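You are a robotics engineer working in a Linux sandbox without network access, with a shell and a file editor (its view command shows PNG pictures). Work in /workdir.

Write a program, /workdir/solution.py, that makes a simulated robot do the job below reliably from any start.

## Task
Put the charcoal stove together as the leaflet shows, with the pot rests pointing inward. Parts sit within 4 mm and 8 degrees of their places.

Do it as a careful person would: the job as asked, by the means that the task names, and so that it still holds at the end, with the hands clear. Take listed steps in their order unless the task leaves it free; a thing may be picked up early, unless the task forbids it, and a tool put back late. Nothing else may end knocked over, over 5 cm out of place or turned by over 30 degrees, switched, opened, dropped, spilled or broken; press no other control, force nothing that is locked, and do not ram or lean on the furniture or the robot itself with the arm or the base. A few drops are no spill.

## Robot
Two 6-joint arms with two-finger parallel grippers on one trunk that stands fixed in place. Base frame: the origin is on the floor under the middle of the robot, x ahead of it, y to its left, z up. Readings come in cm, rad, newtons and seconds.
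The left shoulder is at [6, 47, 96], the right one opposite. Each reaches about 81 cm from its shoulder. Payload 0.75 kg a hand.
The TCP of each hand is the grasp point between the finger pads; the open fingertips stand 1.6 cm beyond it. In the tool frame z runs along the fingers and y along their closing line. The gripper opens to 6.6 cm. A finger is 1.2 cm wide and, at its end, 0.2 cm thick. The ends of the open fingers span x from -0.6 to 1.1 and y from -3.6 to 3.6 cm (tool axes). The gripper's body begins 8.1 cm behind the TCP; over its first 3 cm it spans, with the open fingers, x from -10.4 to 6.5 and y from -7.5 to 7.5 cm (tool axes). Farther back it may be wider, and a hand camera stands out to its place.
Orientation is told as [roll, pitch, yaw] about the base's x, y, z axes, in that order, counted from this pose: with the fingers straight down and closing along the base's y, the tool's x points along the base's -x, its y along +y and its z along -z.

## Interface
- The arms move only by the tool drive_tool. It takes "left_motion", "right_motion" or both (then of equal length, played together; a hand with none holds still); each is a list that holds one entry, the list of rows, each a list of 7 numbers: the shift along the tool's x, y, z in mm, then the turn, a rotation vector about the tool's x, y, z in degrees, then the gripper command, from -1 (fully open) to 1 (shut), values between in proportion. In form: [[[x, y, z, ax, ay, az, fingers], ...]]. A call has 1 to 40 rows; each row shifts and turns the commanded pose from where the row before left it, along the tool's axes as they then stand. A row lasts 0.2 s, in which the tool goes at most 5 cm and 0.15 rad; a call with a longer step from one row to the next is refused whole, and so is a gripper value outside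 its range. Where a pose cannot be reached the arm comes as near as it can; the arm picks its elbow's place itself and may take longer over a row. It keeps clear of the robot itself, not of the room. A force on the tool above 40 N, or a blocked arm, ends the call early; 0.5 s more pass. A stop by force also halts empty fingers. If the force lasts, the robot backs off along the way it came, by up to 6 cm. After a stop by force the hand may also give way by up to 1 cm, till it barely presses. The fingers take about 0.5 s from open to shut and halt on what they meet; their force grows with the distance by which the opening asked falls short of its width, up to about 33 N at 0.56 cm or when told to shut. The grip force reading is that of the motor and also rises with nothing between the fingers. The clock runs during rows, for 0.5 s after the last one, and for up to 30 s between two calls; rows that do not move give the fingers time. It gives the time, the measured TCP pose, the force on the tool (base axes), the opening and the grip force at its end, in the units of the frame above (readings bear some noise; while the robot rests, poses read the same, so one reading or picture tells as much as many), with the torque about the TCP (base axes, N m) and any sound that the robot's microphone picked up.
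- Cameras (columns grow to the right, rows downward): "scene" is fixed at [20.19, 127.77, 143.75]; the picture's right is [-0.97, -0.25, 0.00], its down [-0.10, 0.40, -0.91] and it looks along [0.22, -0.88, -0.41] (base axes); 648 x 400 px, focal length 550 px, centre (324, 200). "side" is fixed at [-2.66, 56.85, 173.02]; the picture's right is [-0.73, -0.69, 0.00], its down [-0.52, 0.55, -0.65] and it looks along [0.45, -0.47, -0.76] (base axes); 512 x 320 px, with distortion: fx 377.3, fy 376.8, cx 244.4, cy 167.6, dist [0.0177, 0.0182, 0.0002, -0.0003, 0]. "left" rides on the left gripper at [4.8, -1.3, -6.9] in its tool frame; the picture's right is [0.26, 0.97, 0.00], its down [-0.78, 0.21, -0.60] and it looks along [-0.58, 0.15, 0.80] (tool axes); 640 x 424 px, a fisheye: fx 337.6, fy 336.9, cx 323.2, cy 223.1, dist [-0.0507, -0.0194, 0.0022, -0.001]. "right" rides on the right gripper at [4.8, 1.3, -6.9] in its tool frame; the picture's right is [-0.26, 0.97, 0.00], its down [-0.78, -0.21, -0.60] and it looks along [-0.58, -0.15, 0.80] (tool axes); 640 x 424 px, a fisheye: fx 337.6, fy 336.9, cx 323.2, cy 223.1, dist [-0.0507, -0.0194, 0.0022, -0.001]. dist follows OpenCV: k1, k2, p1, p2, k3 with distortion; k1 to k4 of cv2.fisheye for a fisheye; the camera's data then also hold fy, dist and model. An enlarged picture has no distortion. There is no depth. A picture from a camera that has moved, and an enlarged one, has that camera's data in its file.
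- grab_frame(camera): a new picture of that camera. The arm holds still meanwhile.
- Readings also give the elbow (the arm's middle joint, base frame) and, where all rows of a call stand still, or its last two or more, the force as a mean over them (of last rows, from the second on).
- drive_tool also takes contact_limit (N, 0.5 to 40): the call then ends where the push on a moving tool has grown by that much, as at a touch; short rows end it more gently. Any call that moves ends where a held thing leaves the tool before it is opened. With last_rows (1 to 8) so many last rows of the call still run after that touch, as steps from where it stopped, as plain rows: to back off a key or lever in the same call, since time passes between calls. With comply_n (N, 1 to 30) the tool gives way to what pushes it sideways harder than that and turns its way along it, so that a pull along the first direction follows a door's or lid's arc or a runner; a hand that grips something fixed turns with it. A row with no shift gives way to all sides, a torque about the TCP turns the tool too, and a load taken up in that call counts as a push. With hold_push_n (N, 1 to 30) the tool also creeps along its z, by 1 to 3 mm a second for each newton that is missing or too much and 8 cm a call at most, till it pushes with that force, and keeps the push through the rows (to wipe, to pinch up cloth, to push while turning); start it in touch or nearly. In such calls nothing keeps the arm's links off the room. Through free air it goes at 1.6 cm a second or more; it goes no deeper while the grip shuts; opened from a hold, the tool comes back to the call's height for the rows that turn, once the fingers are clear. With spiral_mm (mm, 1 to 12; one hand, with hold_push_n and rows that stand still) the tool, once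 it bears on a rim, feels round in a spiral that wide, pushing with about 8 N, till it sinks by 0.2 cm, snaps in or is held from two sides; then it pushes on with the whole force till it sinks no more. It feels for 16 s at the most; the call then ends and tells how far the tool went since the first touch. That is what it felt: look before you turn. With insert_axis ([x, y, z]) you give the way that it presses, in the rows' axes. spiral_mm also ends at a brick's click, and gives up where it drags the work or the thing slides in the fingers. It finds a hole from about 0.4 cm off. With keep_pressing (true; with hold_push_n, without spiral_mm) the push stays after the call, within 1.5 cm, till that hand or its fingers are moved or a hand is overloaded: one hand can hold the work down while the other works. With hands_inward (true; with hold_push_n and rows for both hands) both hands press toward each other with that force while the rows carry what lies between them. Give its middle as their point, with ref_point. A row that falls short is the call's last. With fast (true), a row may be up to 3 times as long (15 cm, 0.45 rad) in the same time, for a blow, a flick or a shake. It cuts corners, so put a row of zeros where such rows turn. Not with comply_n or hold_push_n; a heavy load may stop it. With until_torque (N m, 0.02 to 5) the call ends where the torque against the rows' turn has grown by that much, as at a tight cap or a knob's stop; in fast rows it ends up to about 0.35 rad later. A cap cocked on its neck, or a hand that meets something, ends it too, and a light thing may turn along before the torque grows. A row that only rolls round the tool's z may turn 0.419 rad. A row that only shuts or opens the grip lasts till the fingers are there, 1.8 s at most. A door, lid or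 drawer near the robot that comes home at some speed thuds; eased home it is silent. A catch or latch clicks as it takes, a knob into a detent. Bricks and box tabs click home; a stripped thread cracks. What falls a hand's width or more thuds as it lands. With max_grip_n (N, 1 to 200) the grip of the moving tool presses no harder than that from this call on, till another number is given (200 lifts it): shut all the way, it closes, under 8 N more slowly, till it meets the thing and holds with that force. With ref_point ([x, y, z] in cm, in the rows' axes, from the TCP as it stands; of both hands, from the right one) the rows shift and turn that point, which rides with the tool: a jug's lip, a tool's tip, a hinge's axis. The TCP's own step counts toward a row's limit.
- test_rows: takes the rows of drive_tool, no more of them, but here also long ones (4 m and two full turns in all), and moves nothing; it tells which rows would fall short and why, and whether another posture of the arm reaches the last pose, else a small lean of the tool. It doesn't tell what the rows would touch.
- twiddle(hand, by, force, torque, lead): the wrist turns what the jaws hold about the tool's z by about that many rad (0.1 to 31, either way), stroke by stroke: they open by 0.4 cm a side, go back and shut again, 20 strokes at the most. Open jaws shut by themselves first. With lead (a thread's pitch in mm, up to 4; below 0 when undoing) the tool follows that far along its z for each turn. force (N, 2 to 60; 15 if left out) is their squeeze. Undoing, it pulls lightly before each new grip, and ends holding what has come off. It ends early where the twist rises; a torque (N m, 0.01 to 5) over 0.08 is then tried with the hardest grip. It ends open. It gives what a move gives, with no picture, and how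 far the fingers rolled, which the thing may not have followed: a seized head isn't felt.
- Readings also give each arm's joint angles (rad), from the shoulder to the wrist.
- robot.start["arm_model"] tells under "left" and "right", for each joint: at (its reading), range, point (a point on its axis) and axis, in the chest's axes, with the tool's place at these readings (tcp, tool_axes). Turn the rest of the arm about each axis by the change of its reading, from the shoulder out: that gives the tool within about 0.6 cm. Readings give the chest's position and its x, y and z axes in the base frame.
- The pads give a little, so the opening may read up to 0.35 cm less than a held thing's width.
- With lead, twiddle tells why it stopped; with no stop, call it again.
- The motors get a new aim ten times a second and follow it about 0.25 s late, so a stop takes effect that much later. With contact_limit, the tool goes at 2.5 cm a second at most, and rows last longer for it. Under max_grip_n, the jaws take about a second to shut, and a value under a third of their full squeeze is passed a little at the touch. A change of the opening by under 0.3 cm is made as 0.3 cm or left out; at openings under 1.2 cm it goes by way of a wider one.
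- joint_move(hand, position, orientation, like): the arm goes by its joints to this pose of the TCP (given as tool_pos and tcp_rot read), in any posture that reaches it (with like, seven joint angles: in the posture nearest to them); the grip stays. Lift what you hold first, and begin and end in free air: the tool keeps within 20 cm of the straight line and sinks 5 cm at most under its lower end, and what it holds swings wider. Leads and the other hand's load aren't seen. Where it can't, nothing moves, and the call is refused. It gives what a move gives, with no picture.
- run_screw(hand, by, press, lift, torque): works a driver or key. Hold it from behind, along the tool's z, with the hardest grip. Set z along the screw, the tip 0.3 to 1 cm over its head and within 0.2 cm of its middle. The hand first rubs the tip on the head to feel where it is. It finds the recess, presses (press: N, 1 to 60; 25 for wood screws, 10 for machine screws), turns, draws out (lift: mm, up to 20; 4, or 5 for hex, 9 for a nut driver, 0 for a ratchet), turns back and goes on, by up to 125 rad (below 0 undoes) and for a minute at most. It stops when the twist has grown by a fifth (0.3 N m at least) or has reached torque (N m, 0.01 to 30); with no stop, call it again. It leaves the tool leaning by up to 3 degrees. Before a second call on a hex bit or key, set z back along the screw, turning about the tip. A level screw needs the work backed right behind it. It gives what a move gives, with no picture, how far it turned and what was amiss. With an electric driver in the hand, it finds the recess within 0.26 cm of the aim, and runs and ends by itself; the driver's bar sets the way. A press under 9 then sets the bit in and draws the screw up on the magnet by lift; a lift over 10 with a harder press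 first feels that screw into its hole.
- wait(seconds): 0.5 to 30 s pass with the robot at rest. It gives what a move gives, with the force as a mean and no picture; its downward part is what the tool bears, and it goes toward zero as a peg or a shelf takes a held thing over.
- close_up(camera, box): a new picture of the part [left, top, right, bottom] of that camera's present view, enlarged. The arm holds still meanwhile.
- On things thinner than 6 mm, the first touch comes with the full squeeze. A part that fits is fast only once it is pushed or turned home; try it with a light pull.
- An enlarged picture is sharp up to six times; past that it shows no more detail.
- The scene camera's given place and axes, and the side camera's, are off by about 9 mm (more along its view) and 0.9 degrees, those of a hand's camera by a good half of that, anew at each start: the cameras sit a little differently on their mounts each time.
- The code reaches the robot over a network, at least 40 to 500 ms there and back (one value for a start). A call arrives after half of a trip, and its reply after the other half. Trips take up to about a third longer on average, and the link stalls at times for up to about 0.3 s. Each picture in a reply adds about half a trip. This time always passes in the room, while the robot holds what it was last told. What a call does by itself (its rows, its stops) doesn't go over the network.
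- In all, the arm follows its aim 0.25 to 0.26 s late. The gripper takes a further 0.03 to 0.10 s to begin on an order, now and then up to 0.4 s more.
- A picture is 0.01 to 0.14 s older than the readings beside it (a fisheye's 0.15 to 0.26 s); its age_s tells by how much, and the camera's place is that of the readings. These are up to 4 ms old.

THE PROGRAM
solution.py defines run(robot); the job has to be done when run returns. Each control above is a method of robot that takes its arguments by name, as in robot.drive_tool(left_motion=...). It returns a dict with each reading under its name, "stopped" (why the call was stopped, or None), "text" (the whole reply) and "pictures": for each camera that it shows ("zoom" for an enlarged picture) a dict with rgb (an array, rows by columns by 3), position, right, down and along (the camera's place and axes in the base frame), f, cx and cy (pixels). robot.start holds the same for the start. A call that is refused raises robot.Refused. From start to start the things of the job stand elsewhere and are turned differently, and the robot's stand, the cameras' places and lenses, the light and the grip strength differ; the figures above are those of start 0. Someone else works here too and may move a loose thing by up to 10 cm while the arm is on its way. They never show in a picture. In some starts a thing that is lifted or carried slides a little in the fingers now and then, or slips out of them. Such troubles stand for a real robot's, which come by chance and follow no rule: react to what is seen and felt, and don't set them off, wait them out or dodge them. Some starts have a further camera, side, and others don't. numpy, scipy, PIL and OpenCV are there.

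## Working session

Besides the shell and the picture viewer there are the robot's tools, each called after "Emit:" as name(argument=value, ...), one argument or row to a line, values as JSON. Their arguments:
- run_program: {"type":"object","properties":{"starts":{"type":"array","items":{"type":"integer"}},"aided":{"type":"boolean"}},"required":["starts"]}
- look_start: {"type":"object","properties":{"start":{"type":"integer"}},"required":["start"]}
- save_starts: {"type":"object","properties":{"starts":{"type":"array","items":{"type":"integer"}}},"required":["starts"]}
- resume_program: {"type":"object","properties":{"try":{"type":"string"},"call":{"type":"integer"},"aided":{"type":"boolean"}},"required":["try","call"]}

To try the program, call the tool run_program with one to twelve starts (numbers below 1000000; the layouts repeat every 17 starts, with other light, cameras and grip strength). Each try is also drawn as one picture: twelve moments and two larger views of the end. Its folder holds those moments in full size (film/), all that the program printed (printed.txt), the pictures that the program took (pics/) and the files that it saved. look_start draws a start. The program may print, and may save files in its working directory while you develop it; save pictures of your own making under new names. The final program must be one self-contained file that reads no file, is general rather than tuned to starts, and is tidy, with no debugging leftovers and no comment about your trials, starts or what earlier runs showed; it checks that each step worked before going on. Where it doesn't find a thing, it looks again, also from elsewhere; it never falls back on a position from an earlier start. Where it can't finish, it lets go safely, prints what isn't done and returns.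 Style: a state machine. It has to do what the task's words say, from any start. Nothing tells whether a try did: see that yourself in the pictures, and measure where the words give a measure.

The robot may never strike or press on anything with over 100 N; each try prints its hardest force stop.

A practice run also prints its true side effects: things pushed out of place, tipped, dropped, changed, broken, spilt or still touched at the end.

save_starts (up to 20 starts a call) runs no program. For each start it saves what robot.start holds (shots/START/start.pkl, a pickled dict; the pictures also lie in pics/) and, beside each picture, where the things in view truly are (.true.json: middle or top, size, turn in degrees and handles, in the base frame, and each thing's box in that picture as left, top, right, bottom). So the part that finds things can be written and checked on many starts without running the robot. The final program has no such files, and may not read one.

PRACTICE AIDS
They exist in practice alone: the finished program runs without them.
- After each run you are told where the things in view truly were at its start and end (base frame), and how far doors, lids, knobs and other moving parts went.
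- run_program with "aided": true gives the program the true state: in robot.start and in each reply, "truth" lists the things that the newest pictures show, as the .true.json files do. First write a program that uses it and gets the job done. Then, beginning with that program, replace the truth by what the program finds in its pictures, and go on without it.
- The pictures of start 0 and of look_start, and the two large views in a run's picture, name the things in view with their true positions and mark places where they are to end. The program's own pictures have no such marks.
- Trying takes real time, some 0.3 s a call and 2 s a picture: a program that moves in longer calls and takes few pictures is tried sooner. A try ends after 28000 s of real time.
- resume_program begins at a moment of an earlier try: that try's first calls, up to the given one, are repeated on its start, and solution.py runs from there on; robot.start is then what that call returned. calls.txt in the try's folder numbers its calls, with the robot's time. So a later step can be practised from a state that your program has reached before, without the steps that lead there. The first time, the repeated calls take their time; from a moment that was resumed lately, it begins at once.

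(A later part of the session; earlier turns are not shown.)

```bash
cd /workdir; cat src/0*.py src/10_geom.py src/20_shapes.py
```

```text
import contextlib
import dataclasses
import functools
import itertools
import operator

import cv2
import numpy as np
from scipy import ndimage
from scipy.spatial import ConvexHull, KDTree
from scipy.spatial.transform import Rotation

inv, norm, rad = np.linalg.inv, np.linalg.norm, np.radians
first = operator.itemgetter(0)
X, Y, Z = np.eye(3)


# ---------------------------------------------------------------- poses

def pose(R=None, p=None):
    T = np.eye(4)
    if R is not None:
        T[:3, :3] = R
    if p is not None:
        T[:3, 3] = p
    return T


def shift(x=0.0, y=0.0, z=0.0):
    return pose(p=(x, y, z))


def turn(axis, degrees):
    i, j = {"x": (1, 2), "y": (2, 0), "z": (0, 1)}[axis]
    c, s = np.cos(rad(degrees)), np.sin(rad(degrees))
    T = np.zeros(np.shape(c) + (4, 4)) + np.eye(4)
    T[..., i, i], T[..., i, j], T[..., j, i], T[..., j, j] = c, -s, s, c
    return T


def to_pose(step):
    """The pose of a step: a shift and a rotation vector."""
    return pose(Rotation.from_rotvec(step[3:]).as_matrix(), step[:3])


def to_step(T):
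    return np.r_[T[:3, 3], Rotation.from_matrix(T[:3, :3]).as_rotvec()]


def adjoint(T):
    """Carries a small step in the frame T over to the frame that T is given in."""
    A = np.zeros((6, 6))
    A[:3, :3] = A[3:, 3:] = T[:3, :3]
    A[:3, 3:] = np.cross(T[:3, 3], T[:3, :3].T).T
    return A


def apply(T, points):
    return np.asarray(points, float) @ T[:3, :3].T + T[:3, 3]


def unit(v):
    return v / np.maximum(norm(v, axis=-1, keepdims=True), 1e-12)


def dot(a, b):
    return np.einsum("...i,...i->...", a, b)


def angle_between(A, B):
    return np.degrees(np.arccos(np.clip((np.sum(A[:3, :3] * B[:3, :3]) - 1) / 2, -1, 1)))


def yaw_of(T):
    return np.degrees(np.arctan2(T[1, 0] - T[0, 1], T[0, 0] + T[1, 1]))


def tilt_of(T):
    return np.degrees(np.arccos(np.clip(T[2, 2], -1, 1)))


def blend(A, B, t):
    R = A[:3, :3] @ Rotation.from_rotvec(t * to_step(inv(A) @ B)[3:]).as_matrix()
    return pose(R, (1 - t) * A[:3, 3] + t * B[:3, 3])


def doubt(*sizes):
    """The covariance of a pose, from its errors along x, y, z in cm and about them in degrees, or one of each."""
    sizes = np.repeat(sizes, 6 // len(sizes))
    return np.diag(np.r_[sizes[:3], rad(sizes[3:])] ** 2)


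def carried(T, spread):
    """A covariance in the frame T, told in the frame that T is given in."""
    return adjoint(T) @ spread @ adjoint(T).T


# ---------------------------------------------------------------- shapes

class Shape:
    """A rigid body: triangles that hide things, and edges to look for in pictures.

    An edge holds its two ends and the normals of its two faces. A sharp edge
    shows from all sides, a smooth one only as an outline.
    """

    def __init__(self, triangles, edges, sharp, rounding):
        self.triangles, self.edges, self.sharp, self.rounding = triangles, edges, sharp, rounding

    def at(self, T):
        edges = self.edges @ T[:3, :3].T
        edges[:, :2] += T[:3, 3]
        return Shape(apply(T, self.triangles), edges, self.sharp, self.rounding)

    def mirrored(self):
        image = self.at(np.diag([1.0, -1, 1, 1]))
        return Shape(image.triangles[:, ::-1], image.edges, self.sharp, self.rounding)

    def without_edges(self, where=lambda x, y, z: np.ones(len(x), bool)):
        keep = ~where(*self.edges[:, :2].mean(1).T)
        return Shape(self.triangles, self.edges[keep], self.sharp[keep], self.rounding[keep])

    def smoothed(self, where=lambda x, y, z: True):
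        blunt = np.asarray(where(*self.edges[:, :2].mean(1).T))
        return Shape(self.triangles, self.edges, self.sharp & ~blunt, self.rounding)

    def on_edges(self, which, share, outline, eye):
        """Points along some edges, where they show to the eye once the edges are rounded off."""
        a, b, n1, n2 = self.edges[which].transpose(1, 0, 2)
        points, out = b + (a - b) * share[:, None], n1 + n2
        grazing = unit(np.cross(b - a, eye - points))
        bulge = np.where(outline[:, None], grazing * np.sign(dot(grazing, out))[:, None], unit(out))
        return points + self.rounding[which, None] * (bulge - out / np.maximum(1 + dot(n1, n2), 0.3)[:, None])

    def surface(self, count):
        """Points spread over the surface, and the normals there."""
        a, b, c = self.triangles.transpose(1, 0, 2)
        normals = np.cross(b - a, c - a)
        area = np.cumsum(norm(normals, axis=1))
        i = np.searchsorted(area, (np.arange(count) + 0.5) * area[-1] / count)
        u, v = (np.arange(count)[:, None] * step % 1 for step in (0.754878, 0.569840))
        u, v = np.where(u + v > 1, (1 - u, 1 - v), (u, v))
        return a[i] + u * (b - a)[i] + v * (c - a)[i], unit(normals[i])


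def union(*shapes):
    return Shape(*(np.concatenate([getattr(s, field) for s in shapes])
                   for field in ("triangles", "edges", "sharp", "rounding")))


def loft(rings, closed=False, rounding=0.0):
    """The solid whose cross-sections are these polygons."""
    rings = np.asarray(rings, float)
    n, m = rings.shape[:2]
    corners = rings.reshape(-1, 3)
    faces = [[i * m + j, i * m + (j + 1) % m, (i + 1) % n * m + (j + 1) % m, (i + 1) % n * m + j]
             for i in range(n if closed else n - 1) for j in range(m)]
    if not closed:
        faces += [list(range(m))[::-1], list(range((n - 1) * m, n * m))]
    triangles = corners[[(f[0], f[k], f[k + 1]) for f in faces for k in range(1, len(f) - 1)]]
    outward = int(np.sign(np.linalg.det(triangles).sum()))
    spots = corners[[[f[k * len(f) // 4] for k in range(4)] for f in faces]]
    normals = outward * unit(np.cross(spots[:, 2] - spots[:, 0], spots[:, 3] - spots[:, 1]))
    sides = {}
    for face, normal in zip(faces, normals):
        for ends in zip(face, face[1:] + face[:1]):
            sides.setdefault(tuple(sorted(ends)), []).append(normal)
    edges = np.array([[corners[a], corners[b], *pair] for (a, b), pair in sides.items()])
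    sharp = dot(edges[:, 2], edges[:, 3]) < 0.85
    return Shape(triangles[:, ::outward], edges, sharp, rounding * sharp)


def prism(outline, z, rounding=0.0):
    return loft([[(x, y, level) for x, y in outline] for level in z], rounding=rounding)


def box(x, y, z, rounding=0.0):
    """Each extent is a pair of limits or one half width."""
    x, y, z = ((-e, e) if np.isscalar(e) else e for e in (x, y, z))
    return prism([(x[0], y[0]), (x[1], y[0]), (x[1], y[1]), (x[0], y[1])], z, rounding)


def lathe(profile, sweep=360, steps=48):
    """A closed (radius, z) profile swept about z, evenly to both sides of x."""
    whole = sweep == 360
    angles = rad(np.linspace(-sweep / 2, sweep / 2, steps + 1))[:steps + (not whole)]
    return loft([[(r * np.cos(a), r * np.sin(a), z) for r, z in profile] for a in angles], closed=whole)


def spindle(profile, steps=20):
    """A solid turned about z, from its (radius, z) outline."""
    angles = np.arange(steps) * 2 * np.pi / steps
    return loft([[(r * np.cos(a), r * np.sin(a), z) for a in angles] for r, z in profile])


def bent_rod(path, radius):
    """A round rod along a plane path."""
    path = np.asarray(path, float)
    legs = unit(np.diff(path, axis=0))
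    along = unit(np.r_[legs[:1], legs] + np.r_[legs, legs[-1:]])
    up = unit(np.cross(legs[0], legs[1]))
    angles = np.arange(12) * np.pi / 6
    return loft([[p + radius * (np.cos(a) * up + np.sin(a) * np.cross(up, d)) for a in angles]
                 for p, d in zip(path, along)]).smoothed()


def hidden(points, triangles, margin=0.12):
    """Which points lie behind any of the triangles, as seen from the origin."""
    if not len(points) or not len(triangles):
        return np.zeros(len(points), bool)
    slopes, corners = points[:, :2] / points[:, 2:], triangles.transpose(1, 0, 2)
    flat, depth = corners[..., :2], corners[..., 2:]
    corners = corners[:, ~((flat < depth * slopes.min(0)).all(0) | (flat > depth * slopes.max(0)).all(0)).any(1)]
    weights = np.cross(np.roll(corners, -1, 0), np.roll(corners, -2, 0))
    volumes = dot(weights[0], corners[0])
    facing = volumes < -1e-7
    weights = (weights[:, facing].transpose(0, 2, 1) / volumes[facing]).astype(np.float32)
    points = (points - margin * unit(points)).astype(np.float32)
    found = []
    for chunk in np.array_split(points, len(points) // 256 + 1):
        a, b, c = chunk @ weights
        found.append(((np.minimum(np.minimum(a, b), c) >= 0) & (a + b + c > 1)).any(1))
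    return np.concatenate(found)


# ---------------------------------------------------------------- the stove's parts (cm)

def body_shape():
    """The origin is on the bench under the axis; the mouth faces -x."""
    shell = lathe([(10.21, 1.8), (10.21, 2.2), (10.17, 2.2), (8.05, 8.69), (10.06, 14.28), (10.32, 14.5), (10.32, 14.61),
                   (10.25, 14.72), (10.1, 14.79), (10.0, 14.45), (7.79, 8.61), (5.97, 8.61), (6.07, 8.05), (5.02, 8.05),
                   (5.02, 1.8)]).smoothed(lambda x, y, z: z > 14)
    pieces = [shell.without_edges(lambda x, y, z: (z < 7) & ((np.hypot(x, y) < 6) | (x < 0) & (abs(y) < 5))),
              box((-12.27, -8), 4.42, (5.88, 6.17), 0.04), box((-13.1, -8), 5.18, (1.8, 2.2), 0.04),
              box(6, 6, (1.8, 2.1)).without_edges()]
    cheek = [box((-12.27, -8), (4.15, 4.42), (2.2, 5.88)).without_edges(),
             box((-13.1, -12.8), (4.2, 5.18), (2.2, 6.17), 0.06),
             box((-12.8, -12.27), (4.92, 5.18), (2.2, 6.17), 0.06),
             box((-12.27, -12.01), (4.2, 5.18), (2.2, 6.17), 0.06)]
    leg = np.array([(2.93, 9.23, 12.35), (2.93, 12.53, 11.48), (2.52, 13.21, 11.35), (1.94, 13.58, 11.28)])
    side = union(*cheek, bent_rod(np.r_[leg, leg[::-1] * (-1, 1, 1)], 0.29))
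    socket = loft([[(11.26 + x * half, y * half, z) for x, y in ((-1, -1), (1, -1), (1, 1), (-1, 1))]
                   for half, z in ((0.83, 11.33), (0.83, 14.68), (0.74, 14.68), (0.54, 14.29))])
    rib = loft([[(6.86, y, 8.61), (8.67, y, 13.69), (9.88, y, 14.62), (7.74, y, 8.61)] for y in (-0.19, 0.19)])
    third = union(socket, rib, spindle([(0.7, 0), (0.7, 1.8)], 12).at(shift(8.07)))
    return union(*pieces, side, side.mirrored(), *(third.at(turn("z", a)) for a in (0, 120, 240)))


def pan_shapes():
    """The tray and its knob, which faces -x."""
    def outline(inset, z):
        half = [(-6.18 + inset, 3.85 - inset), (5.86 - 0.4 * inset, 3.85 - inset), (6.8 - inset, 3.27 - 0.4 * inset)]
        return [(x, -y, z) for x, y in half] + [(x, y, z) for x, y in half[::-1]]
    floor = loft([outline(0, 0), outline(0, 0.25)]).without_edges(lambda x, y, z: z > 0)
    walls = loft([outline(0, 0.25), outline(0, 2.38), outline(0.27, 2.38), outline(0.27, 0.29)])
    knob = spindle([(0.8, -10.4), (1.1, -10.1), (1.1, -8.2), (0.89, -8.0), (0.4, -8.0), (0.4, -6.18)])
    return union(floor, walls), knob.at(shift(z=1.27) @ turn("y", 90))


def shutter_shapes():
    """The plate, across x, and its knob."""
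    outline = [(0.6, 2.2), (0.6, 0.3), (0.9, 0), (4.39, 0), (4.7, 0.47), (4.7, 2.2)]
    leg = loft([[(x, y, z) for y, z in outline] for x in (-0.15, 0.15)]).without_edges(lambda x, y, z: z > 2)
    plate = box(0.15, 4.7, (2.2, 5.61), 0.03).without_edges(lambda x, y, z: z < 3)
    notch = box(0.15, 0.6, (2.15, 5), 0.03).without_edges(lambda x, y, z: z > 3)
    return union(plate, notch, leg, leg.mirrored()), box(0.69, 1.08, (5.64, 7.4), 0.17)


def grate_shape():
    """The bars and the lug run along y."""
    bars = [box((x - 0.37, x + 0.37), np.sqrt(5.3 ** 2 - x * x), (0, 0.65), 0.06)
            .without_edges(lambda x, y, z: abs(y) > 1) for x in 1.72 * np.arange(-2, 3)]
    ring = lathe([(5.0, 0), (5.8, 0), (5.8, 0.65), (5.0, 0.65)], steps=32)
    return union(ring, box(0.49, 1.6, (0.65, 2.46), 0.11), *bars)


def lining_shape():
    """The origin is on the cone's axis; the lining lies about +x."""
    return lathe([(5.68, 0), (7.58, 0), (10.25, 7.39), (10.05, 7.6), (8.63, 7.59)], 113.5, 16)


def rest_shape():
    """The origin is the peg's tip; the arm points along -x."""
    return union(box(0.49, 0.49, (0, 5.04), 0.09), box((-5.6, 0.49), 0.6, (5.04, 6.4), 0.1))


def shutter_stand_shape():
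    return union(box(2.2, 6, (0, 1.15), 0.05), box((0.22, 1.19), 4, (1.15, 2.95), 0.05),
                 box((-1.19, -0.22), 4, (1.15, 2.95), 0.05))


def rest_stand_shape():
    return union(box(2.4, 10, (0, 1.15), 0.05), box(1.4, 8, (1.15, 4.05), 0.05))


@functools.cache
def fingers_shape(opening):
    """Both fingers in the tool's frame."""
    blade = loft([[(x0, y0, z), (x1, y0, z), (x1, y1, z), (x0, y1, z)] for x0, x1, y0, y1, z in FINGER_SECTIONS])
    finger = blade.without_edges(lambda x, y, z: z < -3.5).at(shift(y=opening / 2))
    return union(finger, finger.mirrored())


FINGER_SECTIONS = [(-0.14, 0.85, 0, 0.13, 1.6), (-1.09, 1.38, 0.26, 1.35, -1.1), (-2.04, 1.91, 0.51, 2.52, -3.8),
                   (-2.4, 2.75, 0.5, 2.52, -4.8), (-2.5, 2.88, 0.5, 2.52, -5.3), (-2.5, 2.7, 0.5, 2.52, -5.9),
                   (-2.5, 2.0, 0.5, 2.52, -8.1)]


@functools.cache
def hand_balls(opening):
    """Balls that fill out the hand: the middle of each in the tool's frame, and its radius."""
    sections, balls = np.array(FINGER_SECTIONS[::-1]), []
    for z in (1.5, 0.9, 0.1, -0.9, -2.1, -3.6, -5.2, -7):
        x0, x1, y0, y1 = (np.interp(z, sections[:, 4], sections[:, k]) for k in range(4))
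        r = (y1 - y0) / 2
        balls += [(x, side * (opening / 2 + y0 + r), z, 1.2 * r) for x in (x0 + r, x1 - r) for side in (1, -1)]
    rail = [(x, y, -9.7, 2.1) for x in (-1.4, 1.4) for y in (-6, -3, 0, 3, 6)]
    cameras = [(x, y, z, r) for x, z, r in ((4.9, -8.4, 2.0), (-5, -12, 2.6), (-8.2, -12.2, 2.8)) for y in (-1.3, 1.3)]
    return np.array(balls + rail + cameras + [(0, 0, -14, 4), (0, 0, -20, 4.5)])cat: 'src/0*.py': No such file or directory
```

```bash
cd /workdir; cat src/30_vision.py src/40_arm.py
```

```text
# ---------------------------------------------------------------- pictures

WOOD, GREY, RED = range(3)
DIRECTIONS = 8


def clearance(mask):
    """How far each pixel is from the mask."""
    return cv2.distanceTransform((~mask).astype(np.uint8), cv2.DIST_L2, 5).clip(0, 1000)


def layer_of(normals):
    """The layer of an edge map that holds edges with these normals."""
    return np.rint(np.arctan2(normals[..., 1], normals[..., 0]) * DIRECTIONS / np.pi).astype(int) % DIRECTIONS


def bell(offsets, widths):
    return np.exp(-0.5 * (offsets / widths[:, None]) ** 2)


class View:
    """A fisheye picture of a hand's camera."""

    def __init__(self, picture, wood=None):
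        self.rgb = picture["rgb"]
        self.size = np.array(self.rgb.shape[1::-1])
        self.focal = np.array([picture["f"], picture["fy"]])
        self.centre = np.array([picture["cx"], picture["cy"]]) - 0.5
        self.lens = np.r_[picture["dist"][::-1], 1]
        axes = np.c_[picture["right"], picture["down"], picture["along"]]
        self.pose = pose(Rotation.from_matrix(axes).as_matrix(), picture["position"])
        self.tone = cv2.GaussianBlur(self.rgb.astype(np.float32) + 20, (0, 0), 0.7)
        rows, columns = np.indices(self.rgb.shape[:2])
        self.covered = np.hypot(columns - self.centre[0], rows - self.centre[1]) > 0.94 * self.focal[0]
        self.covered[:3] = self.covered[-3:] = self.covered[:, :3] = self.covered[:, -3:] = True
        smooth = cv2.GaussianBlur(np.log(self.rgb.astype(np.float32) + 6), (0, 0), 1.2)
        self.chroma = smooth[..., ::2] - smooth[..., 1:2]
        self.wood = wood

    def commonest_chroma(self, points):
        pixels = self.project(points)
        sample = self.read(self.chroma, pixels[~self.read(self.covered, pixels)])
        alike = norm(sample[:, None] - sample, axis=2) < 0.06
        warm = sample @ (1, -1) >= np.percentile(sample @ (1, -1), 55)
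        return np.median(sample[alike[np.argmax(alike.sum(1) * warm)]], axis=0)

    def colours(self):
        red, blue = (self.chroma - self.wood).transpose(2, 0, 1)
        return np.select([red > 0.19, blue - red > 0.24], [RED, GREY], WOOD)

    def colour_gaps(self):
        return [clearance(self.colours == colour) for colour in (WOOD, GREY, RED)]

    def edge_maps(self):
        """How near an edge of each direction is, at half size: a coarse map and a fine one."""
        tone = cv2.GaussianBlur(np.log(self.tone), (0, 0), 0.9)
        gx, gy = cv2.Sobel(tone, -1, 1, 0) / 8, cv2.Sobel(tone, -1, 0, 1) / 8
        power, angle = cv2.cartToPolar(dot(gx, gx) - dot(gy, gy), 2 * dot(gx, gy))
        strength = power / (power + 0.05 ** 2)
        layers = []
        for k in range(DIRECTIONS):
            off = abs((angle * (DIRECTIONS / 2 / np.pi) - k + DIRECTIONS / 2) % DIRECTIONS - DIRECTIONS / 2)
            layers.append(cv2.resize(strength * np.clip(1.5 - off, 0, 1), None, fx=0.5, fy=0.5,
                                     interpolation=cv2.INTER_AREA))
        coarse = np.array([cv2.GaussianBlur(cv2.dilate(a, np.ones((5, 5))), (0, 0), 2) for a in layers])
        fine = np.array([cv2.GaussianBlur(a, (0, 0), 1) for a in layers])
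        return coarse - coarse.mean(0) / 2, fine - fine.mean(0) / 2

    def project(self, points):
        radius = np.maximum(np.hypot(points[..., :1], points[..., 1:2]), 1e-9)
        angle = np.minimum(np.arctan2(radius, points[..., 2:]), 1.4)
        return points[..., :2] * (angle * np.polyval(self.lens, angle ** 2) / radius) * self.focal + self.centre

    def rays(self, pixels):
        flat = (pixels - self.centre) / self.focal
        angles = np.linspace(0, 1.4, 200)
        angle = np.interp(norm(flat, axis=-1, keepdims=True), angles * np.polyval(self.lens, angles ** 2), angles)
        return np.concatenate([unit(flat) * np.sin(angle), np.cos(angle)], axis=-1)

    def read(self, image, pixels):
        spot = np.clip(np.rint(pixels).astype(int), 0, self.size - 1)
        return image[spot[..., 1], spot[..., 0]]

    def shadow(self, triangles, margin):
        """The pixels that these triangles cover."""
        triangles = triangles[(np.linalg.det(triangles) < 0) & (unit(triangles)[..., 2].max(1, initial=0) > 0.3)]
        steps = np.linspace(0, 1, 8, endpoint=False)[:, None]
        loops = triangles[:, :, None] * (1 - steps) + np.roll(triangles, -1, 1)[:, :, None] * steps
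        mask = np.zeros(self.covered.shape, np.uint8)
        for loop in np.rint(self.project(loops.reshape(-1, 24, 3))).astype(np.int32):
            cv2.fillPoly(mask, [loop], 1)
        return cv2.dilate(mask, np.ones((2 * margin + 1,) * 2, np.uint8)) > 0

    def cover(self, triangles, margin):
        self.covered |= self.shadow(triangles, margin)

    def shows(self, points, screens):
        seen = ~self.read(self.covered, self.project(points))
        seen[seen] = ~hidden(points[seen], screens)
        return seen

    def flow(self, T, points):
        """The pixels of a thing's points, and how they move with a small step of the thing."""
        seen = apply(T, points)
        pixels = self.project(seen)
        slope = np.stack([(self.project(seen + 1e-4 * T[:3, i]) - pixels) / 1e-4 for i in range(3)], axis=-1)
        return pixels, np.concatenate([slope, np.cross(points[:, None], slope)], axis=-1)


class Trace:
    """The points on a shape's edges that a view shows when the shape has the pose T before the camera."""

    def __init__(self, view, shape, T, screens, count):
        eye = inv(T)[:3, 3]
        a, b, n1, n2 = shape.edges.transpose(1, 0, 2)
        facing = dot(n1, eye - a) > 0
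        outline = facing != (dot(n2, eye - a) > 0)
        length = norm(view.project(apply(T, a)) - view.project(apply(T, b)), axis=1)
        ends = np.cumsum(length * (outline | shape.sharp & facing))
        self.spacing = max(3.0, ends[-1] / count)
        marks = np.arange(self.spacing / 2, ends[-1], self.spacing)
        i = np.searchsorted(ends, marks)
        share = (ends[i] - marks) / length[i]
        seen = view.shows(apply(T, b[i] + (a - b)[i] * share[:, None]), np.r_[apply(T, shape.triangles), screens])
        i = i[seen]
        self.view, self.points = view, shape.on_edges(i, share[seen], outline[i], eye)
        self.length = len(i) * self.spacing
        self.pixels, self.flow = view.flow(T, self.points)
        self.normals = unit(dot(self.flow[..., :3], (b - a)[i, None]))[:, ::-1] * (1, -1)
        self.layers = layer_of(self.normals)
        self.across = dot(self.flow.transpose(0, 2, 1), self.normals[:, None])
        self.weights = np.where(outline[i], 1.0, 0.5)
        self.vagueness = (0.012 + 0.4 * shape.rounding[i] * ~outline[i]) * norm(self.across[:, :3], axis=1)

    def support(self, steps, edge_map):
        """How well the points lie on edges after each of these steps."""
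        moved = (steps.astype(np.float32) @ self.flow.reshape(-1, 6).T.astype(np.float32)).reshape(len(steps), -1, 2)
        spot = ((moved + self.pixels.astype(np.float32) + 0.5) / 2).astype(np.int32)
        found = edge_map[self.layers, spot[..., 1].clip(0, edge_map.shape[1] - 1),
                         spot[..., 0].clip(0, edge_map.shape[2] - 1)]
        return found @ self.weights / self.weights.sum()

    def crossings(self, reach):
        """The offsets and strengths of the picture's edges across each point."""
        offsets = np.arange(-reach - 1, reach + 1.01, 0.5)
        lines = self.pixels[:, None] + self.normals[:, None] * offsets[:, None]
        tangents = self.normals[:, None, ::-1] * (-1, 1)
        profile = np.mean([cv2.remap(self.view.tone, (lines + k * tangents).astype(np.float32), None,
                                     cv2.INTER_CUBIC, borderMode=cv2.BORDER_REPLICATE) for k in range(-2, 3)], 0)
        change = profile[:, 2:] - profile[:, :-2]
        slope, contrast = norm(change, axis=2), norm(change / np.maximum(profile[:, 1:-1], 20), axis=2)[:, 1:-1]
        before, here, after = slope[:, :-2], slope[:, 1:-1], slope[:, 2:]
        exact = offsets[2:-2] + np.clip((before - after) / np.minimum(before - 2 * here + after, -1e-9), -1, 1) / 4
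        strength = (here > before) * (here >= after) * (contrast > 0.02) * contrast ** 2 / (contrast ** 2 + 0.045 ** 2)
        best = np.argsort(-strength, axis=1)[:, :5]
        return np.take_along_axis(exact, best, 1), np.take_along_axis(strength, best, 1)


class Match:
    """A shape's pose before the camera, drawn onto the picture's edges from a pose near it."""

    def __init__(self, view, shape, start, guess, spread, screens, reaches=(7, 4, 3)):
        self.pose, self.score, self.length, self.surprise = start, 0.0, 0.0, 0.0
        belief = inv(spread)
        for reach in reaches:
            trace = Trace(view, shape, self.pose, screens, 900 if reach == reaches[-1] else 400)
            if len(trace.points) < 8:
                return
            offsets, strengths = trace.crossings(reach)
            J, step, back = trace.across, np.zeros(6), to_step(inv(self.pose) @ guess)
            for width in np.hypot(np.geomspace(reach / 2, max(reach / 5, 0.75), 6)[:, None], trace.vagueness):
                pull = strengths * bell(offsets - (J @ step)[:, None], width)
                total = pull.sum(1)
                weight = min(1.0, trace.spacing / 20) / (total + 0.25) / width ** 2
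                information = J.T @ (J * (weight * total)[:, None])
                gradient = J.T @ (weight * (pull * offsets).sum(1))
                step = np.linalg.solve(information + belief, gradient + belief @ back)
            self.pose = self.pose @ to_pose(step)
        agreement = (strengths * bell(offsets - (J @ step)[:, None], np.hypot(1.25, trace.vagueness))).max(1)
        self.score = agreement @ trace.weights / trace.weights.sum()
        self.length, self.middle = trace.length, trace.points.mean(0)
        self.information, self.gradient = information, gradient - information @ step
        self.surprise = (step - back) @ belief @ (step - back)

    @property
    def worth(self):
        return self.score - 0.003 * self.surprise


def likely_poses(view, shape, guess, spread, screens, count):
    """Scatters poses about a guess, breeds those that lie best on edges, and gives the best distinct ones."""
    trace = Trace(view, shape, guess, screens, 300)
    if len(trace.points) < 8:
        return []
    random = np.random.default_rng(0)
    metric = trace.across.T @ trace.across / len(trace.points)
    doubt = np.sqrt(np.trace(metric @ spread))
    if doubt < 1.5:
        return []
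    belief = inv(2 * spread)
    coarse, fine = view.edge_maps
    steps = random.normal(size=(int(np.clip(15 * doubt ** 2, 300, 5000)), 6)) @ np.linalg.cholesky(2 * spread).T
    for edge_map, scatter in ((coarse, 3.0), (coarse, 1.5), (fine, 0.7), (fine, None)):
        worth = trace.support(steps, edge_map) - 0.004 * dot(steps @ belief, steps)
        ranked, parents = steps[np.argsort(-worth)[:400]], []
        while len(ranked) and len(parents) < (16 if scatter else count):
            parents.append(ranked[0])
            apart = ranked - ranked[0]
            ranked = ranked[dot(apart @ metric, apart) > 9]
        steps = np.array(parents)
        if scatter:
            noise = random.normal(size=(len(steps), 40, 6)) @ np.linalg.cholesky(inv(belief + metric / scatter ** 2)).T
            steps = np.r_[steps, (steps[:, None] + noise).reshape(-1, 6)]
    return [guess @ to_pose(step) for step in steps]


def best_match(view, shape, guess, spread, screens, count=3):
    matches = [Match(view, shape, start, guess, spread, screens)
               for start in [guess] + likely_poses(view, shape, guess, spread, screens, count)]
    return max(matches, key=lambda match: match.worth)


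# ---------------------------------------------------------------- arms

UPPER_ARM, FOREARM, HAND, ELBOW_OFFSET = 30.594, 30.0, 19.98, 0.1974
JOINT_RANGE = np.array([[-3.054, -1.815, 0.035, -3.054, -1.833, -3.054], [3.054, 1.222, 3.107, 3.054, 2.199, 3.054]])
JOINT_STIFFNESS = np.array([4300.0, 26500, 22700, 7800, 3700, 1040])  # N cm a radian
JOINT_PLAY = np.array([0.006, 0.011, 0.008, 0.003, 0.003, 0.006])
FULLY_OPEN, EMPTY = 6.6, 0.12  # openings of the fingers


class Trouble(Exception):
    """A step didn't go as planned."""


class Missing(Trouble):
    def __init__(self, thing):
        super().__init__("the %s isn't where it was" % thing.kind.name)
        self.thing = thing


class Arm:
    """One arm's kinematics, and how far its joints trail their command."""

    def __init__(self, name, reply):
        self.name, self.sign = name, 1 if name == "right" else -1
        self.shoulder = np.array([6.0, -47 * self.sign, 96])
        self.read(reply)
        self.command, self.asked_opening = self.read_pose, FULLY_OPEN
        self.lag = np.c_[np.zeros(6), JOINT_PLAY]
        self.lag_doubt = np.tile(np.diag([0.02, 0.003]) ** 2, (6, 1, 1))
        self.heading, self.load, self.travel = np.zeros(6), 0.0, 0.0

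    def read(self, reply):
        R = Rotation.from_euler("xyz", reply[self.name + "_tcp_rot"]).as_matrix()
        self.read_pose = pose(R * (-1, 1, -1), reply[self.name + "_tool_pos"])
        self.q = np.delete(reply[self.name + "_joint angles"], 2)
        miss = self.read_pose - self.tool(self.q)
        J = self.jacobian(self.q)[:3]
        self.q += np.linalg.solve(J.T @ J + 10 * np.eye(6), J.T @ miss[:3, 3])
        self.opening = reply[self.name + "_grip_width"]

    def frames(self, q):
        """The frames after each joint, and last the tool's."""
        q = np.asarray(q) * (self.sign, 1, 1, self.sign, 1, self.sign) + (0, ELBOW_OFFSET, -ELBOW_OFFSET, 0, 0, 0)
        T, frames = shift(*self.shoulder), []
        for k, (axis, length) in enumerate(zip("zyyzyz", (0, 0, UPPER_ARM, FOREARM, 0, 0))):
            T = T @ shift(z=length) @ turn(axis, np.degrees(q[..., k]))
            frames.append(T)
        return frames + [T @ shift(z=HAND)]

    def tool(self, q):
        return self.frames(q)[-1]

    def jacobian(self, q):
        """The shift and turn of the TCP, in base axes, for a turn of each joint."""
        frames = np.array(self.frames(q))
        axes = frames[range(6), :3, [2, 1, 1, 2, 1, 2]] * np.array([self.sign, 1, 1, self.sign, 1, self.sign])[:, None]
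        return np.c_[np.cross(axes, frames[6, :3, 3] - frames[:6, :3, 3]), axes].T

    def weight_torque(self, q):
        """The joints' torque under a newton's weight at the TCP."""
        frames = self.frames(q)
        levers = [np.cross(frames[6][..., :3, 3] - frames[k][..., :3, 3], frames[k][..., :3, axis])[..., 2]
                  for k, axis in enumerate((2, 1, 1, 2, 1, 2))]
        return np.stack(levers, axis=-1) * (self.sign, 1, 1, self.sign, 1, self.sign)

    def joints(self, T):
        """The joint angles for tool poses."""
        x, y, z = np.moveaxis(T[..., :3, :3], -1, 0)
        wrist = T[..., :3, 3] - HAND * z - self.shoulder
        elbow = np.arccos(np.clip((dot(wrist, wrist) - UPPER_ARM ** 2 - FOREARM ** 2) / (2 * UPPER_ARM * FOREARM), -1, 1))
        lift = (np.arctan2(norm(wrist[..., :2], axis=-1), wrist[..., 2])
                - np.arctan2(FOREARM * np.sin(elbow), UPPER_ARM + FOREARM * np.cos(elbow)))
        out, slant = unit(wrist * (1, 1, 0)), (lift + elbow)[..., None]
        along, under = out * np.sin(slant) + Z * np.cos(slant), out * np.cos(slant) - Z * np.sin(slant)
        return np.stack([self.sign * np.arctan2(out[..., 1], out[..., 0]), lift - ELBOW_OFFSET, elbow + ELBOW_OFFSET,
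                         self.sign * np.arctan2(dot(np.cross(Z, out), z), dot(under, z)),
                         np.arccos(np.clip(dot(along, z), -1, 1)),
                         self.sign * np.arctan2(dot(along, y), -dot(along, x))], axis=-1)

    def raised(self, q, height):
        """The posture with the tool that much higher, drawn toward the shoulder as far as the reach asks."""
        T = shift(z=height) @ self.tool(q)
        wrist = T[:3, 3] - HAND * T[:3, 2] - self.shoulder
        excess = norm(wrist[:2]) - np.sqrt(max(59 ** 2 - wrist[2] ** 2, 100))
        return within_range(self.joints(shift(*-max(excess, 0) * unit(wrist[:2])) @ T))

    def rows(self, path):
        """Rows that lead each joint along a path, ahead of it by as much as it trails."""
        rows, self.heading = [], np.zeros(6)
        sags = self.lag[:, 0] - self.load * self.weight_torque(path) / JOINT_STIFFNESS
        for q, ahead, sag in zip(path, np.r_[path[1:], path[-1:]], sags):
            self.heading = np.clip(self.heading + (ahead - q) / 0.0015, -1, 1)
            target = self.tool(q + sag + self.heading * self.lag[:, 1])
            step = to_step(inv(self.command) @ target)
            step /= max(1.0, norm(step[:3]) / 4.8, norm(step[3:]) / 0.145)
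            rows.append([*(10 * step[:3]).tolist(), *np.degrees(step[3:]).tolist(), self.finger_command()])
            self.command = self.command @ to_pose(step)
        return rows

    def finger_command(self):
        return float(1 - 2 * self.asked_opening / FULLY_OPEN)

    def learn(self, target):
        """Corrects each joint's sag and play by how far it has come to rest off its target."""
        h = np.c_[np.ones(6), self.heading]
        spread = dot(self.lag_doubt, h[:, None])
        gain = spread / (dot(spread, h) + 0.0015 ** 2 / (0.02 + self.heading ** 2))[:, None]
        self.lag += gain * np.clip(target - self.q, -0.03, 0.03)[:, None]
        self.lag = np.clip(self.lag, (-0.05, 0), (0.05, 0.025))
        self.lag_doubt -= gain[:, :, None] * spread[:, None]


def within_range(q):
    return np.clip(q, JOINT_RANGE[0] + (0.05, 0.07, 0.38, 0.05, 0.05, 0.05), JOINT_RANGE[1] - 0.05)


def strain(q):
    """How awkward postures are; infinite where they are out of reach or too near a limit."""
    room = np.minimum(q - JOINT_RANGE[0], JOINT_RANGE[1] - q).min(-1)
    elbow, wrist = q[..., 2] - ELBOW_OFFSET, q[..., 4]
    cost = (8 * np.maximum(0.7 - elbow, 0) + 8 * np.maximum(0.45 - wrist, 0) + 4 * np.maximum(0.25 - room, 0)
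            + 0.15 * q[..., 3] ** 2)
    return np.where((room > 0.08) & (elbow > 0.3) & (wrist > 0.15) & (abs(q[..., 3]) < 2.2), cost, np.inf)


class Rig:
    """Drives both arms."""

    def __init__(self, robot):
        self.robot = robot
        self.arms = [Arm(name, robot.start) for name in ("right", "left")]

    def send(self, rows):
        reply = self.robot.drive_tool(**{arm.name + "_motion": [some] for arm, some in rows.items()})
        for arm in self.arms:
            arm.read(reply)
        fault = reply["stopped"] or next((key for key in reply if "as far as" in key), None)
        if fault:
            for arm in rows:
                self.rebase(arm)
            raise Trouble(fault)

    def rebase(self, arm):
        """Makes the command known again after a call that was cut short."""
        arm.command = arm.read_pose
        target = arm.tool(arm.q + arm.lag[:, 0] - arm.load * arm.weight_torque(arm.q) / JOINT_STIFFNESS)
        orientation = Rotation.from_matrix(target[:3, :3] * (-1, 1, -1)).as_euler("xyz")
        try:
            reply = self.robot.joint_move(hand=arm.name, position=target[:3, 3].tolist(),
                                          orientation=orientation.tolist(), like=np.insert(arm.q, 2, 0).tolist())
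        except self.robot.Refused:
            return
        arm.read(reply)
        arm.command = arm.read_pose if reply["stopped"] else target

    def move(self, routes, speed=20.0, free=True):
        """Takes each arm through its postures, at some cm a second; free says that it ends in free air."""
        corners = {arm: np.vstack([arm.q, route]) for arm, route in routes.items()}
        count = max(map(len, corners.values()))
        fine = np.linspace(0, count - 1, 20 * (count - 1) + 1)
        paths = {arm: resample(q, np.linspace(0, count - 1, len(q)), fine) for arm, q in corners.items()}
        times = np.r_[0, np.cumsum(np.max([row_times(arm.tool(q), speed) for arm, q in paths.items()], axis=0))]
        beats = np.convolve(np.ones(int(times[-1]) + 1), np.ones(3 if times[-1] > 2 and speed > 8 else 1))
        moments = np.r_[0, np.cumsum(beats) / beats.sum(), 1] * times[-1]
        rows = {arm: arm.rows(resample(q, times, moments)) for arm, q in paths.items()}
        for arm, q in paths.items():
            way = norm(np.diff(q, axis=0), axis=1).sum()
            arm.travel += way
            arm.lag_doubt += np.diag([0.001 ** 2 + (0.015 * way) ** 2, 0.0005 ** 2 + (0.001 * way) ** 2])
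        for start in range(0, len(moments), 40):
            self.send({arm: some[start:start + 40] for arm, some in rows.items()})
        if free:
            for arm, q in paths.items():
                arm.learn(q[-1])

    def set_fingers(self, openings):
        for arm, opening in openings.items():
            arm.asked_opening = min(opening, FULLY_OPEN)
        self.send({arm: [[0.0] * 6 + [arm.finger_command()]] * 2 for arm in openings})


def resample(path, times, moments):
    return np.stack([np.interp(moments, times, column) for column in path.T], axis=1)


def row_times(poses, speed):
    """How many rows each step between these poses takes."""
    steps = np.diff(poses, axis=0)
    turns = norm(steps[:, :3, :3], axis=(1, 2)) / np.sqrt(2)
    return np.maximum(norm(steps[:, :3, 3], axis=1) / min(0.2 * speed, 3.0), turns / 0.105) + 1e-9
```

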